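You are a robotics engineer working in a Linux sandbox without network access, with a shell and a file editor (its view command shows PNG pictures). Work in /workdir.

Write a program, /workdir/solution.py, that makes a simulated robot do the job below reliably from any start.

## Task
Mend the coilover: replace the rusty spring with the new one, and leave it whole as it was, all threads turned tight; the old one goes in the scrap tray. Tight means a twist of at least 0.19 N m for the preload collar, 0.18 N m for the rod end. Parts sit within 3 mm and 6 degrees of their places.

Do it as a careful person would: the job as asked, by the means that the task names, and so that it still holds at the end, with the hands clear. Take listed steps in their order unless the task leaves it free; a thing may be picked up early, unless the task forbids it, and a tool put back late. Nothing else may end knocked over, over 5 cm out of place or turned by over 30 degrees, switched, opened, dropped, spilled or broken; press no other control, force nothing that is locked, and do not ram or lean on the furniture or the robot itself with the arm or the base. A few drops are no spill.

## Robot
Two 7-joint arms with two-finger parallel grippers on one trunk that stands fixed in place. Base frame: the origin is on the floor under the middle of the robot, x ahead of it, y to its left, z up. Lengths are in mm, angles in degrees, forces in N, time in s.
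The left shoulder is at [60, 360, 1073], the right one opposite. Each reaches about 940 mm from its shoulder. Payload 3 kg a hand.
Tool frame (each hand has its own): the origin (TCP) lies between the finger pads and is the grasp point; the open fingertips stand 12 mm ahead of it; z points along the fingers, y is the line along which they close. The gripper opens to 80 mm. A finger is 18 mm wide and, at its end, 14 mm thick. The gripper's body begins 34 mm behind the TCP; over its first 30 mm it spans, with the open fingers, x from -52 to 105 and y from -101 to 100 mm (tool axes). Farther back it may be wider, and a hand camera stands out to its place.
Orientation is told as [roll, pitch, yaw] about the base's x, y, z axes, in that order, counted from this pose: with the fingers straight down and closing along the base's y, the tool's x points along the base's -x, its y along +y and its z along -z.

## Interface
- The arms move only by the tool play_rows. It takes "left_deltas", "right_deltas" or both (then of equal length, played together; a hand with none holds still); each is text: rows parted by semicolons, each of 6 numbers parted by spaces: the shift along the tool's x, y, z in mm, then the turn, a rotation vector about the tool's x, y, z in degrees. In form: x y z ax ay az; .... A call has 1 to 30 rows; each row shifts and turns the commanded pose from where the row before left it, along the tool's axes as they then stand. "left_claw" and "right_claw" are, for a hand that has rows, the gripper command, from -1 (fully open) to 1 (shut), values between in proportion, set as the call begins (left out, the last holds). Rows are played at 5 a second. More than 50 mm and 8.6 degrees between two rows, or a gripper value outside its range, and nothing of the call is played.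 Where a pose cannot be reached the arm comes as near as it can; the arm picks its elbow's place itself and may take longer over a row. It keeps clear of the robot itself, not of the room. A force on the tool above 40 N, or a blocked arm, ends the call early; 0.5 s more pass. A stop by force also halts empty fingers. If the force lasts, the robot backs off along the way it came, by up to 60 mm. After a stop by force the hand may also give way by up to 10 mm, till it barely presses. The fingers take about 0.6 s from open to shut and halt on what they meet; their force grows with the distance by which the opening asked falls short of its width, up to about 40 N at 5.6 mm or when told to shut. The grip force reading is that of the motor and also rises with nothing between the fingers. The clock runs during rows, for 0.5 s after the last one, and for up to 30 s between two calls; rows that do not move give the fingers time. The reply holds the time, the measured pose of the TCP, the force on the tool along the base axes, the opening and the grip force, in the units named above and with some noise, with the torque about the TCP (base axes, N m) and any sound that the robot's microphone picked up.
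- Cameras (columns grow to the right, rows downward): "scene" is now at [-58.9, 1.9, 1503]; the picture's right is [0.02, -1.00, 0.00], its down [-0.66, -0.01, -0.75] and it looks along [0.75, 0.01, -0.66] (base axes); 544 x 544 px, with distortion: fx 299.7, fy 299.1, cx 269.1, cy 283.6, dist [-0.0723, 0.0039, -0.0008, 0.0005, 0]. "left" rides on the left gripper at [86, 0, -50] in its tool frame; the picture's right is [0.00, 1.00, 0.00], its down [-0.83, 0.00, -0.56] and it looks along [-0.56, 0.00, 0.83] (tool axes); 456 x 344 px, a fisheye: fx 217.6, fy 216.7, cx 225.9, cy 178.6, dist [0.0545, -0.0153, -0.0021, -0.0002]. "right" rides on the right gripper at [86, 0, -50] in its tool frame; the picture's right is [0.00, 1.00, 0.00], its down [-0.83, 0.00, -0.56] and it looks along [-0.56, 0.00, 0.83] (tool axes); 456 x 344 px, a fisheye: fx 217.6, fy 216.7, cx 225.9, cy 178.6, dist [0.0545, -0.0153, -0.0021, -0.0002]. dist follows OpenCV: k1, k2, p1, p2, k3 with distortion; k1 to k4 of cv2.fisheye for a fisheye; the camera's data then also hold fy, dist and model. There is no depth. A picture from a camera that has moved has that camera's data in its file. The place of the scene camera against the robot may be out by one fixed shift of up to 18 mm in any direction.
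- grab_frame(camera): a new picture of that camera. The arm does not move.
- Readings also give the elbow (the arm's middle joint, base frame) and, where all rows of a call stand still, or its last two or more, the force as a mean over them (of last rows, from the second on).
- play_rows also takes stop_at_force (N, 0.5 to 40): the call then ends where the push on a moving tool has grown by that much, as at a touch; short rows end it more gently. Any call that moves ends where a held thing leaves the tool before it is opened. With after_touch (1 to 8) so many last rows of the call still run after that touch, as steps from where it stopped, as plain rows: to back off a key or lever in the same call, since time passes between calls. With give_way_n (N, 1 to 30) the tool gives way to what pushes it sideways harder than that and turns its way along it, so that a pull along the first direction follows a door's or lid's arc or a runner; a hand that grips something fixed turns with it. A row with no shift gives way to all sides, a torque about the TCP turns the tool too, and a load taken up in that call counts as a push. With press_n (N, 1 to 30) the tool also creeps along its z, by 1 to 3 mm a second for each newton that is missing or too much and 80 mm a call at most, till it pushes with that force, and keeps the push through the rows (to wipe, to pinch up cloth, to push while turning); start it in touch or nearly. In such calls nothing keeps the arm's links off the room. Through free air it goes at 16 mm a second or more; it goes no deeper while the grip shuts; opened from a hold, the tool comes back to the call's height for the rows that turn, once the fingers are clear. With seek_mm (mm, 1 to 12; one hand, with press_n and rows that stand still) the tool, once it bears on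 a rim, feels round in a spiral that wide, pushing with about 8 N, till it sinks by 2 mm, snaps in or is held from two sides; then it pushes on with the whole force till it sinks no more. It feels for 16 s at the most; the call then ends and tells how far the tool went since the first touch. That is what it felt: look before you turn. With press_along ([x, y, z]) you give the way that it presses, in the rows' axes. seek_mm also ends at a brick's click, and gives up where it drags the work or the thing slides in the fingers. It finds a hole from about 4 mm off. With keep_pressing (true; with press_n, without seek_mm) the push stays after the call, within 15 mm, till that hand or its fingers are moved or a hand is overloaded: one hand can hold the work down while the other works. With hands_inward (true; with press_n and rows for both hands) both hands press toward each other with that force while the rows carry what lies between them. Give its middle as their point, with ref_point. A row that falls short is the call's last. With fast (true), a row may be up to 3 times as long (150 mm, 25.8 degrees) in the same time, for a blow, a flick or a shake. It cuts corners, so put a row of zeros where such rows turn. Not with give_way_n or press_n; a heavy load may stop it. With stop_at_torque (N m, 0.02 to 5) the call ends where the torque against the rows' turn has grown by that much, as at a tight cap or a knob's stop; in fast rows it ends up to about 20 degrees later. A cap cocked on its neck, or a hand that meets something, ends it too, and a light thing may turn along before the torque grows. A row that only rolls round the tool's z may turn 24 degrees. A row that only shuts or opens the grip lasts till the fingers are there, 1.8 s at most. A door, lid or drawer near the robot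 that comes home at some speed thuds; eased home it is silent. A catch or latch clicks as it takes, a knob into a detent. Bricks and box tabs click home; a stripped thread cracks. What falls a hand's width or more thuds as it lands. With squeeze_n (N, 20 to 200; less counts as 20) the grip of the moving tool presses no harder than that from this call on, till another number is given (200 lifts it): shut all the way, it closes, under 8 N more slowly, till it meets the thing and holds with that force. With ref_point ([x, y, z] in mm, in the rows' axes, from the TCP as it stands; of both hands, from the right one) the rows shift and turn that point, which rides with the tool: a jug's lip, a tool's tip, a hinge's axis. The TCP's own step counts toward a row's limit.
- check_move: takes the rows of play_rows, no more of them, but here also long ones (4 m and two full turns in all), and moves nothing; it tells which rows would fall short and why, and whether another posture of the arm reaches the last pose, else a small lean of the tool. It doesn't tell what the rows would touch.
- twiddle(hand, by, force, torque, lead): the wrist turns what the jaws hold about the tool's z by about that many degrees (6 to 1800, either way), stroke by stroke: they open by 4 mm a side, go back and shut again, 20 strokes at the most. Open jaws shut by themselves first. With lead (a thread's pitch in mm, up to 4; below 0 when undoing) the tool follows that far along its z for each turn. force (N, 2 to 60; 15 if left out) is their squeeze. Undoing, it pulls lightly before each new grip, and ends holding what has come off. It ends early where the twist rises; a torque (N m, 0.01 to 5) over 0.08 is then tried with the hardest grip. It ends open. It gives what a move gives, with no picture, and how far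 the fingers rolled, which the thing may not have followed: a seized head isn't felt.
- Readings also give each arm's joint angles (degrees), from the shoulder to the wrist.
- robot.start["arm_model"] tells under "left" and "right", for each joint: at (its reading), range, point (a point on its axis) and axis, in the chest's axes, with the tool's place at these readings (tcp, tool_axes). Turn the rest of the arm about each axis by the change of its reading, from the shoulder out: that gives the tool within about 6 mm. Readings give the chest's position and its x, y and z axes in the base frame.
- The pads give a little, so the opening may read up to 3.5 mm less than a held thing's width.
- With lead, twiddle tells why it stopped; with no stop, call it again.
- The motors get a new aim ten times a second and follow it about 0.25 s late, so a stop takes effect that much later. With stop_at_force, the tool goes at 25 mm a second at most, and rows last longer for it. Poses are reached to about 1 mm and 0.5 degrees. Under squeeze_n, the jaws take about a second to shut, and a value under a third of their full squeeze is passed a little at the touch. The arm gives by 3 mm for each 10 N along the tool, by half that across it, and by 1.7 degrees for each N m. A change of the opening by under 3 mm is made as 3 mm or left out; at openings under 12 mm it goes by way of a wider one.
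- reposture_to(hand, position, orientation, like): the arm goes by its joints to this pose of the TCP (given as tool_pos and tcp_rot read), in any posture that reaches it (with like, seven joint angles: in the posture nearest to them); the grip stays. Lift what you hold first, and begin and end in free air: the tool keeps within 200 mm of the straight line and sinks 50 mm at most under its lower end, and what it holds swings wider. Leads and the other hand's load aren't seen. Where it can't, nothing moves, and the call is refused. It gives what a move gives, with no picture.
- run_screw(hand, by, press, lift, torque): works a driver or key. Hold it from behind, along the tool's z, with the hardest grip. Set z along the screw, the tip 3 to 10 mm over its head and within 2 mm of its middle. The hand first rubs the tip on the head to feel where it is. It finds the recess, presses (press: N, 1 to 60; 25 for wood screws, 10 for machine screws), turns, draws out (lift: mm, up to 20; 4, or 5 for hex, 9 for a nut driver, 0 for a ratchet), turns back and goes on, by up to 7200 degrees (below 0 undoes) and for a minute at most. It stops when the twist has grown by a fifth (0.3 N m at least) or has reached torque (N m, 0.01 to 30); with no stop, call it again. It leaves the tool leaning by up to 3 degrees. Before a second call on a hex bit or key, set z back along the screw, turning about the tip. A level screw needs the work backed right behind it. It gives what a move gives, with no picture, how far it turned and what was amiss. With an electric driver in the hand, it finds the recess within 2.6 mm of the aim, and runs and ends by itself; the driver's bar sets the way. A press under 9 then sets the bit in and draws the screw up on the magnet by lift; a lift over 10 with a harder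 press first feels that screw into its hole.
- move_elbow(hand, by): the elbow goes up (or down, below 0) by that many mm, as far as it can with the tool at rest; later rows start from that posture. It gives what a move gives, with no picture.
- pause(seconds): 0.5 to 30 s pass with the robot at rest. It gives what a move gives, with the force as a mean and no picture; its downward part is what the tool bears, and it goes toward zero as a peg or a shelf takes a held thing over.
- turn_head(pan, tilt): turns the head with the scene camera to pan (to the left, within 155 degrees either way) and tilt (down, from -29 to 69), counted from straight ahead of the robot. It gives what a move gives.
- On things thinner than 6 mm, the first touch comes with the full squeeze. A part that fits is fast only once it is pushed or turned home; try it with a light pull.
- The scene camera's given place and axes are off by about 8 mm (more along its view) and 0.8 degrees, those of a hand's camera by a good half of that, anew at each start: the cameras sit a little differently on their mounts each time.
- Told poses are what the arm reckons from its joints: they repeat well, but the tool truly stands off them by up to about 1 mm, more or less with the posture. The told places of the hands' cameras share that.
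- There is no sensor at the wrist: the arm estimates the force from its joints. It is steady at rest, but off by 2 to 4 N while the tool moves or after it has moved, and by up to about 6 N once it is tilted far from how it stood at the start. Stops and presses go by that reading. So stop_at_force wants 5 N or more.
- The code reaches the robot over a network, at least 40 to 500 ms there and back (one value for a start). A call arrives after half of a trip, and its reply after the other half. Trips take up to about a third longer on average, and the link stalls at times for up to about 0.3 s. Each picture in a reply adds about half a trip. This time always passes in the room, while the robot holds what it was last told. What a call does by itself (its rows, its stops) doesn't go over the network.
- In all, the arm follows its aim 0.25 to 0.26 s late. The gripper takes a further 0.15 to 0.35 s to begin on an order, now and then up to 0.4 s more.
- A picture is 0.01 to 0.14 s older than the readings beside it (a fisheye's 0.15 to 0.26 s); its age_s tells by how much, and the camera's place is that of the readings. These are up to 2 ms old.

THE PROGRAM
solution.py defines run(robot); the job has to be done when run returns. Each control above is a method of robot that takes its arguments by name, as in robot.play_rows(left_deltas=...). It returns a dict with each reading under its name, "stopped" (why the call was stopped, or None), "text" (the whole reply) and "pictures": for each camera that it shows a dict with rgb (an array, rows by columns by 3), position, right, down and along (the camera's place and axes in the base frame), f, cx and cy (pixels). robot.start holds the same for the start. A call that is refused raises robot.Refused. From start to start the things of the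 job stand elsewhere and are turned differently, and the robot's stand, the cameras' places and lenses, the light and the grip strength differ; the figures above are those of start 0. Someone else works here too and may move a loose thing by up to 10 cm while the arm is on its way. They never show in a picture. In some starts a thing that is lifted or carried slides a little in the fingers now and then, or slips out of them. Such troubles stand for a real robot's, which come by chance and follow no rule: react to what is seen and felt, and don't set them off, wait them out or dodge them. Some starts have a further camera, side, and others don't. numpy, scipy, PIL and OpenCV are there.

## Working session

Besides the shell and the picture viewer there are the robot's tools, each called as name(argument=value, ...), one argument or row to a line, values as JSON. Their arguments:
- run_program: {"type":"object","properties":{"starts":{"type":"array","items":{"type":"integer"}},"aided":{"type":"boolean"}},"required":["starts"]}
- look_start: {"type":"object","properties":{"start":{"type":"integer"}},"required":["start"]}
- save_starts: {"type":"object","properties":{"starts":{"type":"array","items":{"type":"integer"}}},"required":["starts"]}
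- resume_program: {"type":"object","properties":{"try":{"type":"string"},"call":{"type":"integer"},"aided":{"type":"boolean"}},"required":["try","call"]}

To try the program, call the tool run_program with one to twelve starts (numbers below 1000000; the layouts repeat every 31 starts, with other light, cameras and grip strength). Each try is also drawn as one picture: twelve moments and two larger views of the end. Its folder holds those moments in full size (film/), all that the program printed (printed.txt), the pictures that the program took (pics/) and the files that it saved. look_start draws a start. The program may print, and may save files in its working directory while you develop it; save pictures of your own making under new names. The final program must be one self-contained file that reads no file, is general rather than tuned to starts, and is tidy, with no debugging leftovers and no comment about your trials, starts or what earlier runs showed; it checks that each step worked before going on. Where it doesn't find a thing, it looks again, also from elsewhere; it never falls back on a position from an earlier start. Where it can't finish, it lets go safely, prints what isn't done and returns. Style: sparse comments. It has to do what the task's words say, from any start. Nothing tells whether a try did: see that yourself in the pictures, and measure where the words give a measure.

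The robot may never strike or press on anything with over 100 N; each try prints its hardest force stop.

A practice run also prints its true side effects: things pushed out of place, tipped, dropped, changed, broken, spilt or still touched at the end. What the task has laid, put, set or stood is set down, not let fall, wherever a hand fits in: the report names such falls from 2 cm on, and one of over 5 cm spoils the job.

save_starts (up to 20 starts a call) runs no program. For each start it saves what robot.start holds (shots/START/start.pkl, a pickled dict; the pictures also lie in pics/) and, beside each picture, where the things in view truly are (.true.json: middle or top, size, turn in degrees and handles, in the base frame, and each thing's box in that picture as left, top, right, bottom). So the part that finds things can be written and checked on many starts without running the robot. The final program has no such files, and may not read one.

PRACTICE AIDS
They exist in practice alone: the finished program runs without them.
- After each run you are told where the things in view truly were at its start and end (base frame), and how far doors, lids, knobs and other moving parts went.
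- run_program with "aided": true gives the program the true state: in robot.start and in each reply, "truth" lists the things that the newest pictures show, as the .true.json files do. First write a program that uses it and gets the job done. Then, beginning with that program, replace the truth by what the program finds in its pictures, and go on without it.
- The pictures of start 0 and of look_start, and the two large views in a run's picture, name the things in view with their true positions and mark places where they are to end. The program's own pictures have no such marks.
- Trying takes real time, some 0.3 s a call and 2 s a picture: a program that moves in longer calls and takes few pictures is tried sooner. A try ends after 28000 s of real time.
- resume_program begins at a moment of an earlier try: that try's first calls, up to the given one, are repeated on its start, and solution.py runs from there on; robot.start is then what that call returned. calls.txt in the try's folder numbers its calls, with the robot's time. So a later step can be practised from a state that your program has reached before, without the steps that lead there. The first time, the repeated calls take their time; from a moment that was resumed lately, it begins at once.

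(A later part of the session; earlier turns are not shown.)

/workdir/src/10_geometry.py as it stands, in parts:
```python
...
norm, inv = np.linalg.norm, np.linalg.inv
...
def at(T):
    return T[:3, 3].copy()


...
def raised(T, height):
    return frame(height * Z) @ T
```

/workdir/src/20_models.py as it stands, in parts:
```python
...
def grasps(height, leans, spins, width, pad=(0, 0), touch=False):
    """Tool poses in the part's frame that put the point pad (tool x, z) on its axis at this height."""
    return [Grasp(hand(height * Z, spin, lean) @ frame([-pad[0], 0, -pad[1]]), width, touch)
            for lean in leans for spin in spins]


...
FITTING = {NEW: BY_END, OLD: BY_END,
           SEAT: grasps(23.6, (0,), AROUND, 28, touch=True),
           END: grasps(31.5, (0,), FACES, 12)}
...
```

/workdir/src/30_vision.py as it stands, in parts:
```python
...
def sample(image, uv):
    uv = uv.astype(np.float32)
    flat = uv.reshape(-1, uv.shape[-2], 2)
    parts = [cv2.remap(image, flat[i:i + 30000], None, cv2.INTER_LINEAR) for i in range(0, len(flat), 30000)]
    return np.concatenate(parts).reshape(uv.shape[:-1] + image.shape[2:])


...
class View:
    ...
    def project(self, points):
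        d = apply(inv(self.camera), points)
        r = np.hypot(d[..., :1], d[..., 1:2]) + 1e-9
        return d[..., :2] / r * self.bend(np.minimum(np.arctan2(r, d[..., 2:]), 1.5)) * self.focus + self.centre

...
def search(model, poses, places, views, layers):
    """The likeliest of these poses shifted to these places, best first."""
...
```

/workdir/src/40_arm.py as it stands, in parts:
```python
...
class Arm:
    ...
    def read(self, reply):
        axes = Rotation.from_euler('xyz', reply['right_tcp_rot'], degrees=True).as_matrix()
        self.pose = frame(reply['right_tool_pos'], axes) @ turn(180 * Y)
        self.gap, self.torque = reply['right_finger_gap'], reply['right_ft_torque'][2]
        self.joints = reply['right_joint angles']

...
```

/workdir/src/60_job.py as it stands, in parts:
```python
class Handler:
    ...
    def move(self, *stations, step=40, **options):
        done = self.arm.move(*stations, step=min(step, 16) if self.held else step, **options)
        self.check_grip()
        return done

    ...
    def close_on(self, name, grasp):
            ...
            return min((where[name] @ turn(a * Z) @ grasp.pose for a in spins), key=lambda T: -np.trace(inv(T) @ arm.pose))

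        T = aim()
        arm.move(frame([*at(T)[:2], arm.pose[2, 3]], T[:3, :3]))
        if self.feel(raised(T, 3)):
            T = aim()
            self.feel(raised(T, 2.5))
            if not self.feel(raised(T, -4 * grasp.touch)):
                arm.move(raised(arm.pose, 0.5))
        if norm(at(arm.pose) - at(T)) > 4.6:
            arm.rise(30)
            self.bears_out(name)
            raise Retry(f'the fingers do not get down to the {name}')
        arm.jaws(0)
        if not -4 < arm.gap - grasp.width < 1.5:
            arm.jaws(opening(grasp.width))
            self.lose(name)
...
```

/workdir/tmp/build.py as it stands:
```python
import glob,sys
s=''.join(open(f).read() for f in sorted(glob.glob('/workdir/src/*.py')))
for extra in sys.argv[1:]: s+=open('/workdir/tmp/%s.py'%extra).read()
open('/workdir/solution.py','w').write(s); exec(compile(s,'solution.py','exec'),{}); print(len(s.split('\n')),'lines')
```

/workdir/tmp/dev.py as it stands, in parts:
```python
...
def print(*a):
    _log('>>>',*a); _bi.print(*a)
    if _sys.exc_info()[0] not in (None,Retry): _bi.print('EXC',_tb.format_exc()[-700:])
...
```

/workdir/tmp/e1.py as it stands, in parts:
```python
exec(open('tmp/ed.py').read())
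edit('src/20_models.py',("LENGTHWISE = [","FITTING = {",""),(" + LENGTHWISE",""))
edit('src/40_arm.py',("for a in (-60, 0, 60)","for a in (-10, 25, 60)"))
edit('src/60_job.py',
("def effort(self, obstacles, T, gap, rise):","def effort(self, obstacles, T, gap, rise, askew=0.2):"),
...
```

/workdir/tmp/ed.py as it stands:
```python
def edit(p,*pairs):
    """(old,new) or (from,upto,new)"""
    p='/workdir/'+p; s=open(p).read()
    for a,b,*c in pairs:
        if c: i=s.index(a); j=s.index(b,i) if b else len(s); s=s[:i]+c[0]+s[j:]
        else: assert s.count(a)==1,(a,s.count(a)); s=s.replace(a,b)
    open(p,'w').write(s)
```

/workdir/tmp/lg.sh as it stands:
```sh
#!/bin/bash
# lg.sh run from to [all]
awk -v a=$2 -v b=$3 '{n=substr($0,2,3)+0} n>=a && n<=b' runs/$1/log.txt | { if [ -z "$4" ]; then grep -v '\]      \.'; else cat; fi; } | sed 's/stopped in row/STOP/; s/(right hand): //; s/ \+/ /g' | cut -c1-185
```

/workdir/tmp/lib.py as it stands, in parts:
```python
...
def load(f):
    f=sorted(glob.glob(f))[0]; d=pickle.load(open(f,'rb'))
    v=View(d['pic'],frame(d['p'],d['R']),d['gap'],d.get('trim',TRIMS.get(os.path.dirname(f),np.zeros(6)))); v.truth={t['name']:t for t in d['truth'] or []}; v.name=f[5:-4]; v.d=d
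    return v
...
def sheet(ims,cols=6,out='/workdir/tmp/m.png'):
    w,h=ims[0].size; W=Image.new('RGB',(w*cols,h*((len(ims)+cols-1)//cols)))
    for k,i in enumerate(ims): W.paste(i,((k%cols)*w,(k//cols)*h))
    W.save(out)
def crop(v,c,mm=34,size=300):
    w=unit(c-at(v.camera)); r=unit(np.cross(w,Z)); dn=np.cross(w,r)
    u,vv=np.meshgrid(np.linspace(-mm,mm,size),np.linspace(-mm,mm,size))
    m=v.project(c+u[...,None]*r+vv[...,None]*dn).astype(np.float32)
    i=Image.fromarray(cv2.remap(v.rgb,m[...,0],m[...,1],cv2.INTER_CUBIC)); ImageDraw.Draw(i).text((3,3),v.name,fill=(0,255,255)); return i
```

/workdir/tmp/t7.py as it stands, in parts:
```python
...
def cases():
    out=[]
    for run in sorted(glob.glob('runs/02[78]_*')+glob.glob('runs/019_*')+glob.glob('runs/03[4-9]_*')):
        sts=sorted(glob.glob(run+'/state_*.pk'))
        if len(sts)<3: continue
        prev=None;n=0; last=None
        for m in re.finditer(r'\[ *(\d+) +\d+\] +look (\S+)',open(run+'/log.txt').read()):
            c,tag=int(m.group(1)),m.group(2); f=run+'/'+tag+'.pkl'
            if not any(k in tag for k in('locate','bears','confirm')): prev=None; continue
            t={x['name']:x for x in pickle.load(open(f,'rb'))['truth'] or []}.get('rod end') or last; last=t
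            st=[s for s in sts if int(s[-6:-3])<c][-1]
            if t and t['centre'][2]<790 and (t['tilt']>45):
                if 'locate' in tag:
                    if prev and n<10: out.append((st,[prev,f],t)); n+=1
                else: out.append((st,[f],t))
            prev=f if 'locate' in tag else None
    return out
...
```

```bash
cd /workdir; python3 tmp/build.py dev; python3 - <<'E'
exec(open('/workdir/tmp/lib.py').read())
best=[]
for f in glob.glob('runs/040_start32/*.pkl')[:3]+glob.glob('runs/038_start3[269]/*.pkl'):
    v=load(f); t=v.truth.get('leaflet')
    if t:
        c=np.array(t['centre']); uv=v.project(c[None])
        if sample(v.clear,uv)[0]>.9: best.append((norm(c-at(v.camera))+.5*norm(uv-v.centre),f,c))
best.sort(key=lambda b:b[0]); print(best[:3])
ims=[crop(load(f),c,150,500) for _,f,c in best[:2]]
im=Image.open('start0/pics/000_scene.png'); ims.append(im.crop((210,165,290,245)).resize((500,500),Image.BICUBIC))
sheet(ims,3)
E
```

```text
1476 lines
[(np.float64(443.59997595437676), 'runs/038_start39/034_confirm.pkl', array([1117.,   60.,  873.])), (np.float64(447.9121758354447), 'runs/038_start39/032_has_slid.pkl', array([1117.,   60.,  873.])), (np.float64(449.54014490592544), 'runs/038_start39/030_has_slid.pkl', array([1117.,   60.,  873.]))]
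```

View /workdir/tmp/m.png

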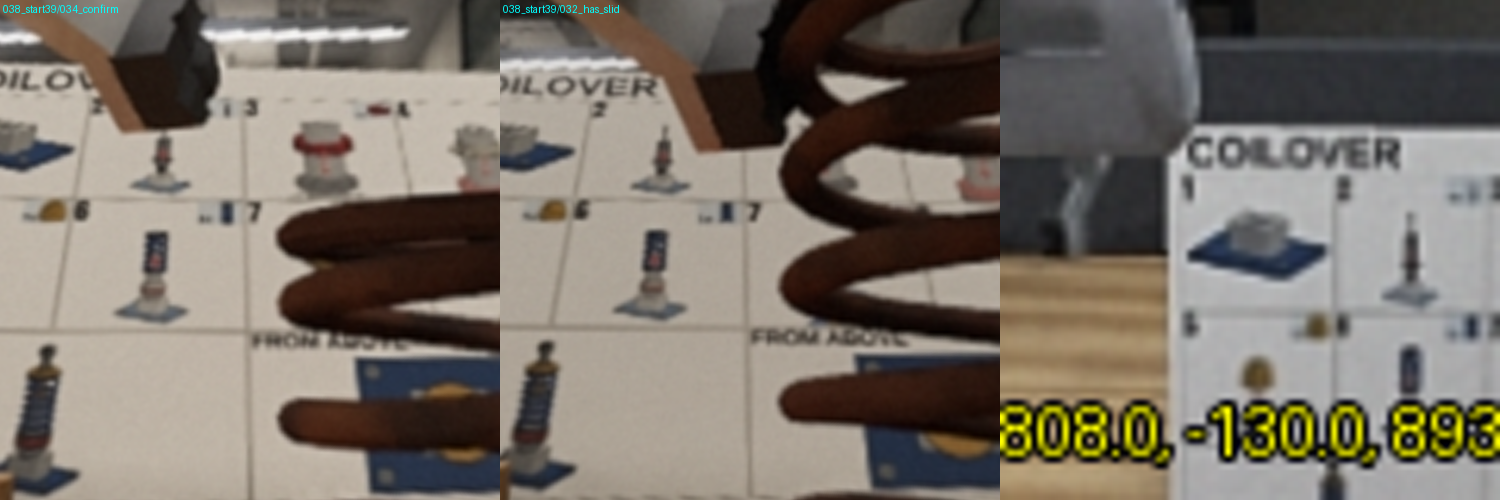

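run_program(
  starts=[62,63,64,65,66,67,68,69,70,71],
  aided=true,
)

```text
start 62: the program ran to its end; ended at 562 s after 310 calls; force stops 0; side effects: none; picture: runs/041_start62/film.png
truly, at the start (base frame, mm): damper middle [808.0, -130.0, 850.0], turned -90.0 degrees; spring guide middle [808.0, -130.0, 822.0], turned -89.0 degrees; bump stop middle [808.0, -130.0, 893.0], turned -90.0 degrees; spring middle [689.0, -189.0, 793.0], turned 127.0 degrees; top spring seat middle [808.0, -130.0, 929.0], turned -90.0 degrees; preload collar middle [808.0, -130.0, 810.0], turned -90.0 degrees; rod end middle [808.0, -130.0, 960.0], turned -90.0 degrees; rusty spring middle [808.0, -130.0, 872.0], turned -90.0 degrees; scrap top [822.0, 85.0, 744.0], turned -90.0 degrees
truly, at the end (base frame, mm): damper middle [808.0, -130.0, 850.0], turned -93.0 degrees; spring guide middle [808.0, -130.0, 822.0], turned -90.0 degrees; bump stop middle [808.0, -130.0, 894.0], turned -94.0 degrees; spring middle [808.0, -130.0, 872.0], turned 121.0 degrees; top spring seat middle [808.0, -130.0, 929.0], turned -41.0 degrees; preload collar middle [808.0, -130.0, 810.0], turned -93.0 degrees; rod end middle [808.0, -130.0, 960.0], turned 88.0 degrees; rusty spring middle [813.0, 65.0, 797.0], turned -75.0 degrees; scrap top [822.0, 85.0, 744.0], turned -90.0 degrees
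The coilover is mended.

start 63: the program ran to its end; ended at 509 s after 309 calls; force stops 0; side effects: none; picture: runs/041_start63/film.png
truly, at the start (base frame, mm): damper middle [808.0, -130.0, 850.0], turned -90.0 degrees; spring guide middle [808.0, -130.0, 822.0], turned -89.0 degrees; bump stop middle [808.0, -130.0, 893.0], turned -90.0 degrees; spring middle [676.0, -203.0, 793.0], turned -172.0 degrees; top spring seat middle [808.0, -130.0, 929.0], turned -90.0 degrees; preload collar middle [808.0, -130.0, 810.0], turned -90.0 degrees; rod end middle [808.0, -130.0, 960.0], turned -90.0 degrees; rusty spring middle [808.0, -130.0, 872.0], turned -90.0 degrees; scrap top [822.0, 85.0, 744.0], turned -90.0 degrees
truly, at the end (base frame, mm): damper middle [808.0, -130.0, 850.0], turned -93.0 degrees; spring guide middle [808.0, -130.0, 822.0], turned -93.0 degrees; bump stop middle [808.0, -130.0, 894.0], turned -89.0 degrees; spring middle [808.0, -131.0, 872.0], turned -177.0 degrees; top spring seat middle [808.0, -130.0, 929.0], turned -119.0 degrees; preload collar middle [808.0, -130.0, 810.0], turned -93.0 degrees; rod end middle [808.0, -130.0, 960.0], turned 88.0 degrees; rusty spring middle [815.0, 63.0, 797.0], turned -73.0 degrees; scrap top [822.0, 85.0, 744.0], turned -90.0 degrees
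The coilover is mended.

start 64: the program ran to its end; ended at 489 s after 313 calls; force stops 0; side effects: none; picture: runs/041_start64/film.png
truly, at the start (base frame, mm): damper middle [808.0, -130.0, 850.0], turned -90.0 degrees; bump stop middle [808.0, -130.0, 893.0], turned -90.0 degrees; spring middle [652.0, -166.0, 793.0], turned -59.0 degrees; top spring seat middle [808.0, -130.0, 929.0], turned -90.0 degrees; preload collar middle [808.0, -130.0, 810.0], turned -90.0 degrees; rod end middle [808.0, -130.0, 960.0], turned -90.0 degrees; rusty spring middle [808.0, -130.0, 872.0], turned -90.0 degrees; scrap top [822.0, 85.0, 744.0], turned -90.0 degrees
truly, at the end (base frame, mm): damper middle [808.0, -130.0, 850.0], turned -93.0 degrees; spring guide middle [808.0, -130.0, 822.0], turned -93.0 degrees; bump stop middle [808.0, -130.0, 894.0], turned -92.0 degrees; spring middle [808.0, -130.0, 872.0], turned -63.0 degrees; top spring seat middle [808.0, -130.0, 929.0], turned -59.0 degrees; preload collar middle [808.0, -130.0, 810.0], turned -93.0 degrees; rod end middle [808.0, -130.0, 960.0], turned 88.0 degrees; rusty spring middle [812.0, 64.0, 797.0], turned -78.0 degrees; scrap top [822.0, 85.0, 744.0], turned -90.0 degrees
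Held up: the spring seat has moved.
The coilover is mended.

start 65: the program ran to its end; ended at 458 s after 307 calls; force stops 0; side effects: none; picture: runs/041_start65/film.png
truly, at the start (base frame, mm): damper middle [808.0, -130.0, 850.0], turned -90.0 degrees; spring guide middle [808.0, -130.0, 822.0], turned -89.0 degrees; bump stop middle [808.0, -130.0, 893.0], turned -90.0 degrees; spring middle [680.0, -213.0, 793.0], turned -76.0 degrees; top spring seat middle [808.0, -130.0, 929.0], turned -90.0 degrees; preload collar middle [808.0, -130.0, 810.0], turned -90.0 degrees; rod end middle [808.0, -130.0, 960.0], turned -90.0 degrees; rusty spring middle [808.0, -130.0, 872.0], turned -90.0 degrees; scrap top [822.0, 85.0, 744.0], turned -90.0 degrees
truly, at the end (base frame, mm): damper middle [808.0, -130.0, 850.0], turned -93.0 degrees; spring guide middle [808.0, -131.0, 822.0], turned -93.0 degrees; bump stop middle [808.0, -130.0, 894.0], turned -93.0 degrees; spring middle [809.0, -131.0, 872.0], turned -78.0 degrees; top spring seat middle [808.0, -130.0, 929.0], turned -80.0 degrees; preload collar middle [808.0, -130.0, 810.0], turned -93.0 degrees; rod end middle [808.0, -130.0, 960.0], turned 89.0 degrees; rusty spring middle [813.0, 62.0, 797.0], turned -75.0 degrees; scrap top [822.0, 85.0, 744.0], turned -90.0 degrees
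The coilover is mended.

start 66: the program ran to its end; ended at 534 s after 302 calls; force stops 0; side effects: none; picture: runs/041_start66/film.png
truly, at the start (base frame, mm): damper middle [808.0, -130.0, 850.0], turned -90.0 degrees; spring guide middle [808.0, -130.0, 822.0], turned -89.0 degrees; bump stop middle [808.0, -130.0, 893.0], turned -90.0 degrees; spring middle [703.0, -33.0, 793.0], turned -5.0 degrees; top spring seat middle [808.0, -130.0, 929.0], turned -90.0 degrees; preload collar middle [808.0, -130.0, 810.0], turned -90.0 degrees; rod end middle [808.0, -130.0, 960.0], turned -90.0 degrees; rusty spring middle [808.0, -130.0, 872.0], turned -90.0 degrees; scrap top [822.0, 85.0, 744.0], turned -90.0 degrees
truly, at the end (base frame, mm): damper middle [808.0, -130.0, 850.0], turned -93.0 degrees; spring guide middle [808.0, -130.0, 822.0], turned -90.0 degrees; bump stop middle [808.0, -130.0, 894.0], turned -92.0 degrees; spring middle [808.0, -130.0, 872.0], turned -16.0 degrees; top spring seat middle [808.0, -130.0, 929.0], turned -106.0 degrees; preload collar middle [808.0, -130.0, 810.0], turned -93.0 degrees; rod end middle [808.0, -130.0, 960.0], turned 88.0 degrees; rusty spring middle [811.0, 64.0, 797.0], turned -165.0 degrees; scrap top [822.0, 85.0, 744.0], turned -90.0 degrees
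The coilover is mended.

start 67: the program ran to its end; ended at 544 s after 369 calls; force stops 0; side effects: none; picture: runs/041_start67/film.png
truly, at the start (base frame, mm): damper middle [808.0, -130.0, 850.0], turned -90.0 degrees; bump stop middle [808.0, -130.0, 893.0], turned -90.0 degrees; spring middle [688.0, -59.0, 793.0], turned -58.0 degrees; top spring seat middle [808.0, -130.0, 929.0], turned -90.0 degrees; preload collar middle [808.0, -130.0, 810.0], turned -90.0 degrees; rod end middle [808.0, -130.0, 960.0], turned -90.0 degrees; rusty spring middle [808.0, -130.0, 872.0], turned -90.0 degrees; scrap top [822.0, 85.0, 744.0], turned -90.0 degrees
truly, at the end (base frame, mm): damper middle [808.0, -130.0, 850.0], turned -93.0 degrees; spring guide middle [808.0, -130.0, 822.0], turned -93.0 degrees; bump stop middle [808.0, -130.0, 894.0], turned -89.0 degrees; spring middle [808.0, -130.0, 872.0], turned -75.0 degrees; top spring seat middle [808.0, -130.0, 929.0], turned -61.0 degrees; preload collar middle [808.0, -130.0, 810.0], turned -93.0 degrees; rod end middle [808.0, -130.0, 960.0], turned 71.0 degrees; rusty spring middle [812.0, 65.0, 797.0], turned -170.0 degrees; scrap top [822.0, 85.0, 744.0], turned -90.0 degrees
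Held up: the rod end slipped out of the fingers.
Held up: the rod end slid in the fingers.
The coilover is mended.

start 68: the program ran to its end; ended at 552 s after 321 calls; force stops 0; side effects: none; picture: runs/041_start68/film.png
truly, at the start (base frame, mm): damper middle [808.0, -180.0, 850.0], turned -90.0 degrees; spring guide middle [808.0, -180.0, 822.0], turned -89.0 degrees; bump stop middle [808.0, -180.0, 893.0], turned -90.0 degrees; spring middle [922.0, -318.0, 793.0], turned 36.0 degrees; top spring seat middle [808.0, -180.0, 929.0], turned -90.0 degrees; preload collar middle [808.0, -180.0, 810.0], turned -90.0 degrees; rod end middle [808.0, -180.0, 960.0], turned -90.0 degrees; rusty spring middle [808.0, -180.0, 872.0], turned -90.0 degrees; scrap top [822.0, 35.0, 744.0], turned -90.0 degrees
truly, at the end (base frame, mm): damper middle [808.0, -181.0, 850.0], turned -93.0 degrees; spring guide middle [807.0, -181.0, 822.0], turned -93.0 degrees; bump stop middle [808.0, -181.0, 894.0], turned -91.0 degrees; spring middle [808.0, -181.0, 872.0], turned 35.0 degrees; top spring seat middle [807.0, -181.0, 929.0], turned -79.0 degrees; preload collar middle [808.0, -181.0, 810.0], turned -93.0 degrees; rod end middle [808.0, -181.0, 960.0], turned 88.0 degrees; rusty spring middle [814.0, 14.0, 797.0], turned -175.0 degrees; scrap top [822.0, 35.0, 744.0], turned -90.0 degrees
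Held up: the spring seat has moved.
The coilover is mended.

start 69: the program ran to its end; ended at 600 s after 307 calls; force stops 0; side effects: none; picture: runs/041_start69/film.png
truly, at the start (base frame, mm): damper middle [808.0, -230.0, 850.0], turned -90.0 degrees; bump stop middle [808.0, -230.0, 893.0], turned -90.0 degrees; spring middle [916.0, -350.0, 793.0], turned 55.0 degrees; top spring seat middle [808.0, -230.0, 929.0], turned -90.0 degrees; preload collar middle [808.0, -230.0, 810.0], turned -90.0 degrees; rod end middle [808.0, -230.0, 960.0], turned -90.0 degrees; rusty spring middle [808.0, -230.0, 872.0], turned -90.0 degrees; scrap top [822.0, -15.0, 744.0], turned -90.0 degrees
truly, at the end (base frame, mm): damper middle [808.0, -231.0, 850.0], turned -93.0 degrees; bump stop middle [808.0, -231.0, 894.0], turned -94.0 degrees; spring middle [808.0, -231.0, 872.0], turned 59.0 degrees; top spring seat middle [808.0, -231.0, 929.0], turned -79.0 degrees; preload collar middle [808.0, -231.0, 810.0], turned -93.0 degrees; rod end middle [808.0, -231.0, 960.0], turned 85.0 degrees; rusty spring middle [809.0, -18.0, 797.0], turned 179.0 degrees; scrap top [822.0, -15.0, 744.0], turned -90.0 degrees
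The coilover is mended.

start 70: the program ran to its end; ended at 462 s after 304 calls; force stops 0; side effects: none; picture: runs/041_start70/film.png
truly, at the start (base frame, mm): damper middle [808.0, -180.0, 850.0], turned -90.0 degrees; spring guide middle [808.0, -180.0, 822.0], turned -89.0 degrees; bump stop middle [808.0, -180.0, 893.0], turned -90.0 degrees; spring middle [766.0, -353.0, 793.0], turned -48.0 degrees; top spring seat middle [808.0, -180.0, 929.0], turned -90.0 degrees; preload collar middle [808.0, -180.0, 810.0], turned -90.0 degrees; rod end middle [808.0, -180.0, 960.0], turned -90.0 degrees; rusty spring middle [808.0, -180.0, 872.0], turned -90.0 degrees; scrap top [822.0, 35.0, 744.0], turned -90.0 degrees
truly, at the end (base frame, mm): damper middle [808.0, -180.0, 850.0], turned -93.0 degrees; spring guide middle [808.0, -181.0, 822.0], turned -94.0 degrees; bump stop middle [808.0, -180.0, 894.0], turned -90.0 degrees; spring middle [808.0, -181.0, 872.0], turned -42.0 degrees; top spring seat middle [808.0, -180.0, 929.0], turned -63.0 degrees; preload collar middle [808.0, -180.0, 810.0], turned -93.0 degrees; rod end middle [808.0, -180.0, 960.0], turned 88.0 degrees; rusty spring middle [813.0, 12.0, 797.0], turned -167.0 degrees; scrap top [822.0, 35.0, 744.0], turned -90.0 degrees
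The coilover is mended.

start 71: the program ran to its end; ended at 466 s after 303 calls; force stops 1, the hardest at 40 N; side effects: none; picture: runs/041_start71/film.png
truly, at the start (base frame, mm): damper middle [808.0, -130.0, 850.0], turned -90.0 degrees; spring guide middle [808.0, -130.0, 822.0], turned -89.0 degrees; bump stop middle [808.0, -130.0, 893.0], turned -90.0 degrees; spring middle [638.0, -201.0, 793.0], turned 82.0 degrees; top spring seat middle [808.0, -130.0, 929.0], turned -90.0 degrees; preload collar middle [808.0, -130.0, 810.0], turned -90.0 degrees; rod end middle [808.0, -130.0, 960.0], turned -90.0 degrees; rusty spring middle [808.0, -130.0, 872.0], turned -90.0 degrees; scrap top [822.0, 85.0, 744.0], turned -90.0 degrees
truly, at the end (base frame, mm): damper middle [808.0, -131.0, 850.0], turned -93.0 degrees; spring guide middle [808.0, -130.0, 822.0], turned -94.0 degrees; bump stop middle [808.0, -131.0, 894.0], turned -88.0 degrees; spring middle [807.0, -130.0, 872.0], turned 83.0 degrees; top spring seat middle [808.0, -130.0, 929.0], turned -77.0 degrees; preload collar middle [808.0, -131.0, 810.0], turned -93.0 degrees; rod end middle [808.0, -131.0, 960.0], turned 88.0 degrees; rusty spring middle [812.0, 61.0, 797.0], turned -78.0 degrees; scrap top [822.0, 85.0, 744.0], turned -90.0 degrees
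The coilover is mended.
```

```bash
cd /workdir; grep -n "stopped" runs/041_start71/log.txt | cut -c1-250 | grep -v "changed by\|force on the tool ch"; echo; bash tmp/lg.sh 041_start71 275 303 all | cut -c1-170; echo; bash tmp/lg.sh 041_start67 240 370; for r in 64 68; do grep -B9 -A6 "seat has moved" <(grep -v '\]      \.' runs/041_start$r/log.txt) | sed 's/ \+/ /g'| cut -c1-150; done
```

```text
229:[180   286]      . [731.2, -310.2, 763.6] [-0.1, 0.1, -0.2] F [-0.8, 0.7, 0.7] Tz 0.02 gap 43.7 q [ -3  48   8  96 -10  38  10] stops so far: 1, the hardest at 40 N stopped in row 3 (right hand): the force on the tool passed its limit at 40 N (th

[275 431] . [807.9, -132.7, 970.7] [0.1, -0.2, -80.9] F [-0.7, -1.0, -0.5] Tz 0.07 gap 40.2 q [21 53 -8 52 6 75 96] stops so far: 1, the hardest at 40 N
[276 432] . [807.9, -132.8, 970.8] [0.0, -0.6, -83.8] F [1.1, -1.4, 0.5] Tz 0.06 gap 40.2 q [22 53 -8 52 6 75 98] stops so far: 1, the hardest at 40 N
[277 433] . [808.0, -131.9, 970.6] [0.0, -0.6, -86.9] F [0.4, -0.1, 0.1] Tz -0.01 gap 40.2 q [ 22 53 -9 52 7 75 102] stops so far: 1, the hardest at 40 N
[278 433] . [807.9, -132.5, 971.1] [0.0, -0.6, -89.7] F [0.2, -0.1, 0.5] Tz 0.01 gap 40.2 q [ 22 53 -9 52 7 75 104] stops so far: 1, the hardest at 40 N
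[279 434] . [808.0, -132.7, 971.2] [0.0, -0.5, -93.0] F [-0.1, 0.5, -0.4] Tz 0.06 gap 40.2 q [ 22 53 -10 52 8 76 107] stops so far: 1, the hardest at 40 N
[279 434] feel_twist 0.03 yaw -93 h 0.53
[280 435] . [808.0, -132.6, 971.1] [0.0, -0.5, -93.0] F [-0.2, 0.3, -0.4] Tz 0.05 gap 10.9 q [ 22 53 -10 52 8 76 107] stops so far: 1, the hardest at 40 N
[281 437] . [807.8, -131.0, 971.3] [0.1, 0.0, -92.9] F [0.3, -0.1, -1.0] Tz 0.05 gap 40.2 q [ 22 53 -10 52 8 75 107] stops so far: 1, the hardest at 40 N
[282 439] . [807.7, -131.0, 970.4] [-0.1, 0.2, 87.7] F [0.3, -0.7, -0.4] Tz -0.04 gap 40.2 q [ 9 54 16 52 -14 76 -66] stops so far: 1, the hardest at 40 N
[283 440] . [807.7, -131.0, 970.4] [-0.1, 0.2, 87.4] F [0.9, -0.5, -0.2] Tz -0.02 gap 10.9 q [ 9 54 16 52 -14 76 -66] stops so far: 1, the hardest at 40 N
[284 442] . [808.0, -131.0, 969.9] [0.0, 0.2, -80.4] F [0.6, 1.4, -0.5] Tz 0.33 gap 10.9 q [21 53 -8 52 7 75 95] stops so far: 1, the hardest at 40 N
[285 443] . [807.9, -130.8, 969.9] [0.0, 0.1, -83.2] F [-0.1, -0.6, 0.7] Tz 0.36 gap 10.9 q [22 53 -9 52 7 75 98] stops so far: 1, the hardest at 40 N
[286 444] . [807.8, -131.0, 969.9] [0.1, 0.2, -85.8] F [2.1, 1.4, 0.3] Tz 0.4 gap 10.9 q [ 22 53 -9 52 8 75 100] stops so far: 1, the hardest at 40 N
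[287 445] . [808.0, -131.1, 969.9] [0.0, 0.2, -88.9] F [0.3, 0.4, 0.3] Tz 0.45 gap 10.9 q [ 22 53 -10 52 8 75 103] stops so far: 1, the hardest at 40 N
[288 445] . [808.0, -131.0, 969.9] [0.0, 0.2, -91.9] F [0.6, 0.2, 0.2] Tz 0.39 gap 10.9 q [ 22 53 -10 52 8 75 106] stops so far: 1, the hardest at 40 N
[289 447] . [808.1, -131.2, 969.9] [0.0, 0.2, -92.9] F [0.2, 0.0, -0.2] Tz 0.04 gap 40.2 q [ 22 53 -10 52 9 75 107] stops so far: 1, the hardest at 40 N
[290 448] . [808.2, -131.1, 969.4] [0.0, 0.2, -80.6] F [-0.2, 0.5, -1.3] Tz 0.1 gap 40.2 q [21 53 -8 52 7 75 95] stops so far: 1, the hardest at 40 N
[291 448] . [808.1, -130.8, 969.5] [0.0, 0.2, -83.9] F [0.0, 1.1, 0.0] Tz 0.04 gap 40.2 q [22 53 -9 52 8 75 98] stops so far: 1, the hardest at 40 N
[292 449] . [808.1, -130.8, 969.5] [0.0, 0.3, -86.8] F [0.1, -0.5, -0.3] Tz -0.02 gap 40.2 q [ 22 53 -9 52 8 75 101] stops so far: 1, the hardest at 40 N
[293 450] . [808.1, -131.1, 969.5] [0.0, 0.2, -89.7] F [1.3, 0.4, 0.2] Tz 0.06 gap 40.2 q [ 22 53 -10 52 8 75 104] stops so far: 1, the hardest at 40 N
[294 451] . [808.3, -131.5, 969.5] [0.0, 0.2, -92.8] F [-0.8, 0.1, -0.5] Tz 0.04 gap 40.2 q [ 22 53 -10 52 9 75 107] stops so far: 1, the hardest at 40 N
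[294 451] feel_twist 0.37 yaw -93 h -0.10
[295 453] . [808.0, -131.2, 1014.4] [0.0, 0.2, -92.8] F [0.5, 0.6, 0.2] Tz -0.01 gap 40.2 q [ 22 53 -10 46 8 81 107] stops so far: 1, the hardest at 40 N
[297 456] . [807.6, -131.0, 1014.9] [-0.1, 0.2, 17.2] F [0.1, 0.9, -0.9] Tz -0.01 gap 0.0 q [15 53 4 45 -4 82 1] stops so far: 1, the hardest at 40 N
[298 459] . [808.4, -132.0, 994.1] [-0.1, 0.2, 17.1] F [-1.2, -0.6, 0.3] Tz 0.17 gap 0.0 q [15 53 4 48 -4 79 1] stops so far: 1, the hardest at 40 N STOP 8 the force on t
[299 460] . [807.5, -132.0, 1013.9] [-0.3, -0.2, 16.7] F [1.2, -0.9, -0.3] Tz 0.02 gap 0.0 q [15 52 4 47 -4 81 1] stops so far: 1, the hardest at 40 N
[299 460] feel_height -0.2
[299 460] =====STEP clear_hand
[300 461] . [807.6, -131.9, 1013.9] [-0.3, -0.1, 16.7] F [1.2, -0.9, -0.5] Tz 0.03 gap 35.9 q [15 52 4 47 -4 81 1] stops so far: 1, the hardest at 40 N
[301 463] . [805.0, -132.4, 1044.3] [-0.3, -0.2, 16.7] F [-0.1, -0.8, -0.3] Tz -0.02 gap 35.9 q [15 53 4 42 -4 85 1] stops so far: 1, the hardest at 40 N
[301 463] =====STEP <lambda>
[303 466] . [560.7, -301.5, 1118.6] [0.1, 0.2, 0.0] F [0.1, -1.0, 0.3] Tz 0.02 gap 80.0 q [ 6 -9 0 122 0 68 7] stops so far: 1, the hardest at 40 N
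[303 466] >>> The coilover is mended.
[303 466] END cpu 22

[240 370] lower 3.0
[241 370] look 057_has_slid
[241 370] gauge q 0.43 [ 3.8 -0.9 50.3] turn [ 0. -0.4 0. ] [ 690.8 -300.6 763.4] yaw -0 tilt 0 ERR [-4.2 -0.6 1.4] (yaw 179 tilt 2)
[241 370] has_slid False hold [ 4.3 -0.8 50.6] [ 690.5 -300.5 763.2] yaw -0 tilt 0 ERR [-4.5 -0.5 1.2] (yaw 179 tilt 2)
[245 374] close_on rod end grasp [ 0. 0. 31.5] lean 0 twist -48
[246 374] look 058_confirm
[246 374] match rod end q 0.44 [ 693.1 -300.7 760.2] yaw -3 tilt 0 ERR [-0.9 -0.7 -0.8] (yaw 179 tilt 0)
[249 379] look 059_confirm
[249 379] match rod end q 0.38 [ 693.6 -300.8 760.2] yaw -5 tilt 0 ERR [-0.4 -0.8 -0.8] (yaw 179 tilt 0)
[253 382] look 060_close_on
[253 382] gauge q 0.55 [-0.2 -0.4 31.4] turn [0. 0.6 0. ] [ 693.5 -300.9 760.5] yaw -6 tilt 1 ERR [-0.5 -0.9 -0.5] (yaw 174 tilt 0)
[257 391] look 061_has_slid
[257 391] gauge q 0.55 [-0.3 -0.3 31.2] turn [ 0. -0.1 -0. ] [ 806.9 -129.4 978.1] yaw -7 tilt 1 ERR [-0.1 -0.4 -0.9] (yaw 173 tilt 0)
[257 391] has_slid False hold [-0.5 0. 31.7] [ 806.9 -129.1 977.6] yaw -7 tilt 0 ERR [-0.1 -0.1 -1.4] (yaw 173 tilt 0)
[258 391] look 062_start_end
[260 394] lower -0.6
[261 394] look 063_has_slid
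[261 394] gauge q 0.51 [-0.1 -0.5 31.2] turn [ 0. 0.1 -0. ] [ 807.4 -130.8 966.9] yaw -8 tilt 1 ERR [ 0.4 -0.8 -1.1] (yaw 172 tilt 0)
[261 394] has_slid False hold [-0.5 0. 31.7] [ 807.5 -130.3 966.4] yaw -8 tilt 0 ERR [ 0.5 -0.3 -1.6] (yaw 172 tilt 0)
[264 397] look 064_is_caught
[266 398] look 065_is_caught
[267 400] is_caught True
[273 411] feel_height 7.2
[276 414] look 066_confirm
[276 414] on_axis rod end q 0.56 [ 807.7 -130.6 966.3] yaw -94 tilt 0 ERR [-0.3 -0.6 -0.7] (yaw 85 tilt 0)
[330 499] feel_twist 0.04 yaw -93 h 0.33
[345 516] feel_twist 0.23 yaw -93 h -0.30
[360 531] feel_twist 0.45 yaw 69 h -0.36
[365 539] feel_height -0.4
[365 539] =====STEP clear_hand
[367 542] =====STEP <lambda>
[369 544] >>> The coilover is mended.
[369 544] END cpu 28
[169 279] look 038_confirm
[169 279] on_axis new spring q 0.38 [ 807.4 -129.9 872.2] yaw -60 tilt 0 ERR [-0.6 0.1 0.2] (yaw -59 tilt 0)
[169 279] =====STEP <lambda>
[172 284] close_on spring seat grasp [ 0. 0. 23.6] lean 0 twist -48
[173 284] look 039_confirm
[173 284] match spring seat q 0.02 [ 700. -310.4 748.8] yaw 14 tilt 0 ERR [53. 11.6 -0.2] (yaw -82 tilt 0)
[173 284] on_bench spring seat q 0.46 [ 647.2 -321.8 748.8] yaw 3 tilt 0 ERR [ 0.2 0.2 -0.2] (yaw -82 tilt 0)
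[177 288] look 040_bears_out
[177 288] match spring seat q 0.48 [ 647.9 -321.6 748.8] yaw 2 tilt 0 ERR [ 0.9 0.4 -0.2] (yaw -82 tilt 0)
[177 288] >>> Held up: the spring seat has moved.
[181 293] close_on spring seat grasp [ 0. 0. 23.6] lean 0 twist -45
[182 293] look 041_confirm
[182 293] match spring seat q 0.44 [ 647.2 -321.8 748.8] yaw 3 tilt 0 ERR [ 0.2 0.2 -0.2] (yaw -82 tilt 0)
[185 297] look 042_confirm
[185 297] match spring seat q 0.49 [ 646.9 -322. 748.8] yaw 2 tilt 0 ERR [-0.1 0. -0.2] (yaw -82 tilt 0)
[190 303] look 043_close_on
[177 317] look 041_confirm
[177 317] on_axis new spring q 0.33 [ 807.7 -181.5 871.7] yaw 45 tilt 0 ERR [ 0.7 -1.5 -0.3] (yaw 39 tilt 0)
[177 317] =====STEP <lambda>
[180 323] close_on spring seat grasp [ 0. 0. 23.6] lean 0 twist -43
[181 323] look 042_confirm
[181 323] match spring seat q 0.01 [ 691.2 -357.9 748.5] yaw -0 tilt 0 ERR [ 96.2 -15.9 -0.5] (yaw -88 tilt 0)
[181 323] on_bench spring seat q 0.43 [ 602.7 -343.5 748.5] yaw -4 tilt 0 ERR [ 7.7 -1.5 -0.5] (yaw -88 tilt 0)
[186 330] look 043_bears_out
[186 330] match spring seat q 0.47 [ 595.3 -342.5 748.5] yaw -5 tilt 0 ERR [ 0.3 -0.5 -0.5] (yaw -88 tilt 0)
[186 330] >>> Held up: the spring seat has moved.
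[190 336] close_on spring seat grasp [ 0. 0. 23.6] lean 0 twist -50
[191 336] look 044_confirm
[191 336] match spring seat q 0.43 [ 595.2 -342.6 748.5] yaw -6 tilt 0 ERR [ 0.2 -0.6 -0.5] (yaw -88 tilt 0)
[194 341] look 045_confirm
[194 341] match spring seat q 0.49 [ 595.1 -342.9 748.5] yaw -6 tilt 0 ERR [ 0.1 -0.9 -0.5] (yaw -88 tilt 0)
[199 348] look 046_close_on
```

```bash
cd /workdir && bash tmp/lg.sh 041_start71 170 186 all | cut -c1-175; sed -n '178,181p' runs/041_start71/calls.txt | cut -c1-400; ls runs/041_start71 | grep -v pkl | head -20; echo; grep -h "gap 2[67]\." runs/041_start6[2-6]/log.txt | cut -c1-130 | head -12
```

```text
[170 272] look 038_confirm
[170 272] on_axis new spring q 0.37 [ 807.7 -132.4 871.7] yaw 76 tilt 0 ERR [-0.3 -1.4 -0.3] (yaw 90 tilt 0)
[170 272] =====STEP <lambda>
[172 276] . [729.7, -310.3, 981.4] [0.0, -0.2, 0.1] F [1.0, -0.3, 0.5] Tz 0.01 gap 43.7 q [-6 27 12 96 -6 58 8]
[173 278] . [730.2, -309.4, 803.2] [0.0, 0.0, -0.1] F [0.6, 0.8, -0.2] Tz 0.06 gap 43.7 q [-3 43 8 98 -9 40 10]
[173 278] close_on spring seat grasp [ 0. 0. 23.6] lean 0 twist -47
[174 278] look 039_confirm
[174 278] match spring seat q 0.39 [ 731.9 -310. 749.2] yaw 1 tilt 0 ERR [ 0.9 -1. 0.2] (yaw -85 tilt 0)
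[175 279] . [731.1, -309.8, 803.3] [0.0, 0.0, -0.1] F [0.9, 0.6, 1.0] Tz -0.02 gap 43.7 q [-3 43 8 97 -9 41 10]
[176 282] . [732.0, -310.3, 765.9] [0.0, 0.0, -0.1] F [0.4, 0.1, 0.2] Tz 0.09 gap 43.7 q [-3 47 8 96 -9 38 10]
[177 282] look 040_confirm
[177 282] match spring seat q 0.48 [ 731.2 -309.7 749.2] yaw -0 tilt 0 ERR [ 0.2 -0.7 0.2] (yaw -85 tilt 0)
[178 284] . [731.2, -309.1, 766.1] [0.0, 0.0, -0.1] F [0.1, -0.5, 0.0] Tz 0.04 gap 43.7 q [-3 47 8 96 -9 38 10]
[179 285] . [731.8, -310.0, 762.8] [0.0, 0.0, -0.2] F [0.0, 0.7, -0.5] Tz 0.07 gap 43.7 q [-3 48 8 95 -9 38 10] STOP 4 the force on the tool changed by as much as was asked; t
[180 286] . [731.2, -310.2, 763.6] [-0.1, 0.1, -0.2] F [-0.8, 0.7, 0.7] Tz 0.02 gap 43.7 q [ -3 48 8 96 -10 38 10] stops so far: 1, the hardest at 40 N STOP 3 the force on the
[181 288] . [731.7, -310.1, 762.8] [0.0, 0.0, -0.1] F [0.0, -0.7, 0.5] Tz 0.09 gap 26.9 q [-3 48 8 96 -9 38 10] stops so far: 1, the hardest at 40 N
[182 288] look 041_close_on
[182 288] gauge q 0.53 [ 0.3 -0.3 22.4] turn [-0. 0.1 0. ] [ 731.4 -310.4 749.9] yaw -0 tilt 0 ERR [-0.6 -0.4 -0.1] (yaw -84 tilt 0)
[183 289] . [731.1, -309.9, 787.2] [0.0, 0.0, -0.1] F [-1.1, 0.4, -0.2] Tz 0.01 gap 26.9 q [-3 45 8 97 -9 39 10] stops so far: 1, the hardest at 40 N
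[185 296] . [809.1, -131.2, 982.3] [0.0, 0.0, 14.9] F [-0.7, -0.2, -0.2] Tz 0.06 gap 26.9 q [ 11 54 12 50 -10 77 6] stops so far: 1, the hardest at 40 N
[186 296] look 042_has_slid
[186 296] gauge q 0.55 [ 0.3 -0.7 22.3] turn [-0. -0.3 -0. ] [ 809. -131.9 969.5] yaw 15 tilt 0 ERR [-1. -0.9 0.5] (yaw -69 tilt 0)
[186 296] has_slid False hold [ 0.5 -0. 23.6] [ 808.6 -131.3 968.2] yaw 15 tilt 0 ERR [-1.4 -0.3 -0.8] (yaw -69 tilt 0)
178 283.6 s play_rows
179 284.9 s play_rows
180 286.0 s play_rows
181 287.6 s play_rows
calls.txt
film
film.png
log.txt
pics
printed.txt
solution.py
state_000.pk
state_001.pk
state_026.pk
state_095.pk
state_120.pk
state_148.pk
state_170.pk
state_191.pk
state_299.pk
state_301.pk

[111   220]      . [808.2, -128.8, 942.5] [-0.1, 0.2, 1.4] F [-0.9, -0.4, -0.2] Tz -0.03 gap 26.9 q [12 55 11 53 -9 73 19]
[114   223]      . [808.6, -128.9, 950.7] [-0.1, 0.2, 1.4] F [0.8, 0.4, -2.5] Tz -0.11 gap 26.9 q [12 55 11 52 -9 74 19]
[115   225]      . [808.5, -129.1, 958.4] [-0.1, 0.2, 1.4] F [1.1, -0.6, -0.5] Tz -0.24 gap 26.9 q [12 54 11 52 -9 75 19]
[117   227]      . [808.2, -128.3, 981.3] [-0.1, 0.2, 1.4] F [-0.8, 0.3, -2.0] Tz -0.2 gap 26.9 q [12 54 11 49 -9 78 19]
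[119   232]      . [690.4, -329.8, 993.5] [0.0, 0.2, 27.9] F [-0.7, 1.5, -1.2] Tz -0.05 gap 26.9 q [ -9  19  13 105  -5  56 -22]
[121   237]      . [690.5, -329.7, 787.3] [0.1, -0.4, 27.9] F [0.1, 0.6, -1.7] Tz -0.06 gap 26.9 q [ -7  39   9 108 -10  34 -19]
[123   240]      . [690.6, -329.6, 762.3] [-0.3, -0.1, 27.9] F [-0.5, -1.6, 2.0] Tz -0.04 gap 26.9 q [ -6  42   8 107 -11  32 -18]
[110   198]      . [807.4, -129.9, 942.3] [0.0, -0.2, 0.5] F [-0.4, -0.8, -0.3] Tz -0.07 gap 27.0 q [13 54  7 55 -6 71 19]
[113   201]      . [807.4, -129.8, 950.6] [0.0, -0.2, 0.5] F [-0.5, -1.0, -2.1] Tz 0.09 gap 27.0 q [13 53  7 54 -6 72 19]
[114   202]      . [807.5, -129.9, 958.7] [0.0, -0.2, 0.5] F [-1.1, 0.0, -1.6] Tz 0.06 gap 27.0 q [13 53  7 54 -6 73 19]
[116   204]      . [807.7, -130.1, 980.1] [0.0, -0.2, 0.5] F [-2.2, -2.6, -1.5] Tz 0.14 gap 27.0 q [14 53  7 52 -6 76 19]
[118   209]      . [689.8, -340.4, 992.4] [0.1, -0.3, -27.0] F [-2.1, -0.4, -0.6] Tz 0.19 gap 27.0 q [  2  18   0 106   0  55  29]
```

```bash
cd /workdir && for r in runs/03[78]_* runs/041_*; do echo -n "$(grep feel_twist $r/log.txt | awk '{for(i=1;i<=NF;i++) if($i=="feel_twist") printf "%s ",$(i+1)}')| "; done; echo; bash tmp/lg.sh 041_start67 334 360 all | awk '{print $1,$4,$5,$6,$9,$14,$15,$16,$17}'
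```

```text
-0.11 0.43 | | -0.00 0.34 | -0.02 0.41 | -0.01 0.36 | -0.10 0.36 | -0.01 0.41 | -0.07 0.42 | 0.05 0.38 | -0.02 0.45 | -0.04 0.39 | 0.00 0.37 | 0.01 0.31 | -0.04 0.08 0.37 | -0.02 0.35 | 0.01 0.30 | -0.05 0.36 | 0.00 0.54 | 0.01 0.49 | 0.07 0.33 | -0.09 0.49 | 0.04 0.23 0.45 | -0.02 0.28 | -0.06 0.44 | 0.05 0.43 | 0.03 0.37 | 
[334 [807.3, -130.1, 969.1] 87.5] Tz 0.27 gap 10.8
[335 [807.7, -130.4, 968.6] -80.0] Tz 0.32 gap 10.8
[336 [807.7, -130.4, 968.5] -82.7] Tz 0.4 gap 10.8
[337 [807.7, -130.4, 968.5] -85.8] Tz 0.49 gap 10.8
[338 [807.7, -130.4, 968.5] -89.1] Tz 0.38 gap 10.8
[339 [807.7, -130.4, 968.5] -91.8] Tz 0.38 gap 10.8
[340 [807.7, -130.3, 968.5] -92.3] Tz -0.05 gap 39.9
[341 [807.7, -130.2, 968.5] -80.6] Tz 0.22 gap 39.9
[342 [807.7, -130.2, 968.6] -83.4] Tz 0.26 gap 39.9
[343 [807.7, -130.2, 968.5] -86.4] Tz 0.22 gap 39.9
[344 [807.8, -130.2, 968.6] -89.5] Tz 0.25 gap 39.9
[345 [807.8, -130.3, 968.7] -92.6] Tz 0.01 gap 39.9
[345 0.23 yaw -93     
[346 [807.8, -130.3, 968.7] -92.3] Tz 0.18 gap 11.2
[347 [807.8, -130.2, 968.6] -92.8] Tz 0.03 gap 40.2
[348 [807.1, -130.2, 969.0] 87.6] Tz 0.18 gap 40.2
[349 [807.3, -130.2, 969.2] 87.6] Tz 0.34 gap 10.8
[350 [807.5, -130.3, 969.2] 81.9] Tz 0.54 gap 10.8
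[351 [807.6, -130.3, 969.2] 78.8] Tz 0.53 gap 10.8
[352 [807.6, -130.1, 969.2] 75.9] Tz 0.56 gap 10.8
[353 [807.8, -129.9, 969.3] 73.0] Tz 0.71 gap 10.8
[354 [807.5, -130.0, 969.3] 70.1] Tz 0.74 gap 11.2
[355 [807.6, -129.9, 969.3] 69.0] Tz 0.29 gap 40.2
[356 [807.6, -129.9, 968.4] 81.2] Tz 0.12 gap 40.2
[357 [807.5, -129.8, 968.8] 78.1] Tz 0.22 gap 40.2
[358 [807.5, -129.6, 969.3] 75.0] Tz 0.23 gap 40.2
[359 [807.4, -129.9, 969.1] 72.0] Tz 0.16 gap 40.2
[360 [807.5, -130.0, 969.1] 69.1] Tz 0.13 gap 40.2
[360 0.45 yaw 69     
```

```bash
cd /workdir && python3 - <<'E'
exec(open('tmp/ed.py').read())
edit('src/60_job.py',("arm.move(raised(arm.pose, 0.5))","arm.move(raised(arm.pose, 1.2))"))
edit('src/20_models.py',("grasps(23.6,","grasps(24.2,"))
import glob,re
for r in sorted(glob.glob('runs/02[78]_*')+glob.glob('runs/03[478]_*')+glob.glob('runs/041_*')):
    L=open(r+'/log.txt').read().split('\n'); out=[]
    for i,l in enumerate(L):
        if 'slipped out' in l:
            p=[x for x in L[:i] if ']      . ' in x][-1]; p=re.search(r'\. (\[.*?\])',p).group(1)
            n=[x for x in L[i:] if 'ERR' in x][:1]
            m=n and re.search(r'q [\d.]+ \[(.*?)\].*ERR \[(.*?)\] \(yaw \S+ tilt (\d+)',n[0])
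            e=m and ([round(float(a)-float(b)) for a,b in zip(m.group(1).split(),m.group(2).split())],m.group(3))
            out.append('%s %s -> %s'%(l.split('the ')[1].split(' slipped')[0],p,e))
        elif 'has_slid True' in l: out.append('slid')
        elif 'has moved' in l: out.append(l.split('the ')[1])
    if out: print(r[5:],'; '.join(out[:8]))
E
```

```text
027_start10 spring seat [620.2, 50.5, 842.4] -> ([3, -1, -6], '180'); slid; rod end [631.7, -88.7, 852.4] -> ([631, -88, 761], '0')
027_start3 rod end has moved.; rod end has moved.
027_start6 slid
028_start12 rod end [655.9, -54.2, 1002.1] -> ([569, -72, 747], '96'); spring seat [743.3, -249.1, 993.6] -> ([766, -246, 749], '180'); slid
028_start13 spring seat [758.8, -81.1, 994.1] -> ([788, -113, 966], '14')
028_start14 spring seat [764.5, -127.6, 994.0] -> ([788, -163, 966], '15')
028_start6 rusty spring [804.2, -185.7, 998.2] -> ([809, -181, 872], '0')
028_start7 rod end [690.4, -399.6, 920.7] -> ([716, -410, 751], '78'); rod end [725.6, -414.3, 873.6] -> ([737, -371, 747], '96'); rod end [741.8, -365.1, 883.3] -> ([733, -365, 747], '96'); slid
028_start8 slid; rod end [630.9, -88.8, 905.1] -> ([647, -77, 751], '78')
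028_start9 rod end [772.9, -111.1, 999.4] -> ([670, -69, 751], '78'); spring seat [731.4, -309.4, 848.1] -> ([738, -264, 749], '0'); rusty spring [800.6, -126.0, 1001.9] -> ([809, -130, 872], '0'); spring seat has moved.; spring seat has moved.; spring seat has moved.; rod end has moved.; rod end has moved.
034_start1 rod end [778.8, -115.9, 1001.4] -> ([778, -37, 747], '96'); rod end has moved.
034_start2 spring seat has moved.
034_start4 spring seat [651.0, -159.4, 788.8] -> ([633, -185, 749], '0')
037_start33 spring seat [700.7, -310.2, 885.2] -> ([687, -287, 749], '0'); new spring [649.2, -165.0, 1030.2] -> ([585, -186, 767], '90'); slid; slid; slid; rod end [698.7, -37.0, 1000.8] -> ([748, 2, 761], '159'); rod end has moved.
037_start41 spring seat [680.7, -280.2, 880.7] -> ([671, -317, 749], '0')
037_start46 spring seat [631.6, -88.5, 787.0] -> ([630, -77, 749], '0')
038_start36 rod end [783.4, -163.6, 1000.4] -> ([750, -177, 750], '83'); rod end [741.3, -253.4, 780.1] -> ([741, -247, 747], '96'); rod end [741.6, -254.9, 821.7] -> ([733, -253, 747], '96'); rod end [690.3, -299.6, 848.3] -> ([684, -264, 747], '96')
038_start44 new spring has moved.
041_start62 slid
041_start64 spring seat has moved.
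041_start67 slid; rod end [692.1, -300.8, 795.1] -> ([690, -300, 761], '0'); slid
041_start68 spring seat has moved.
```

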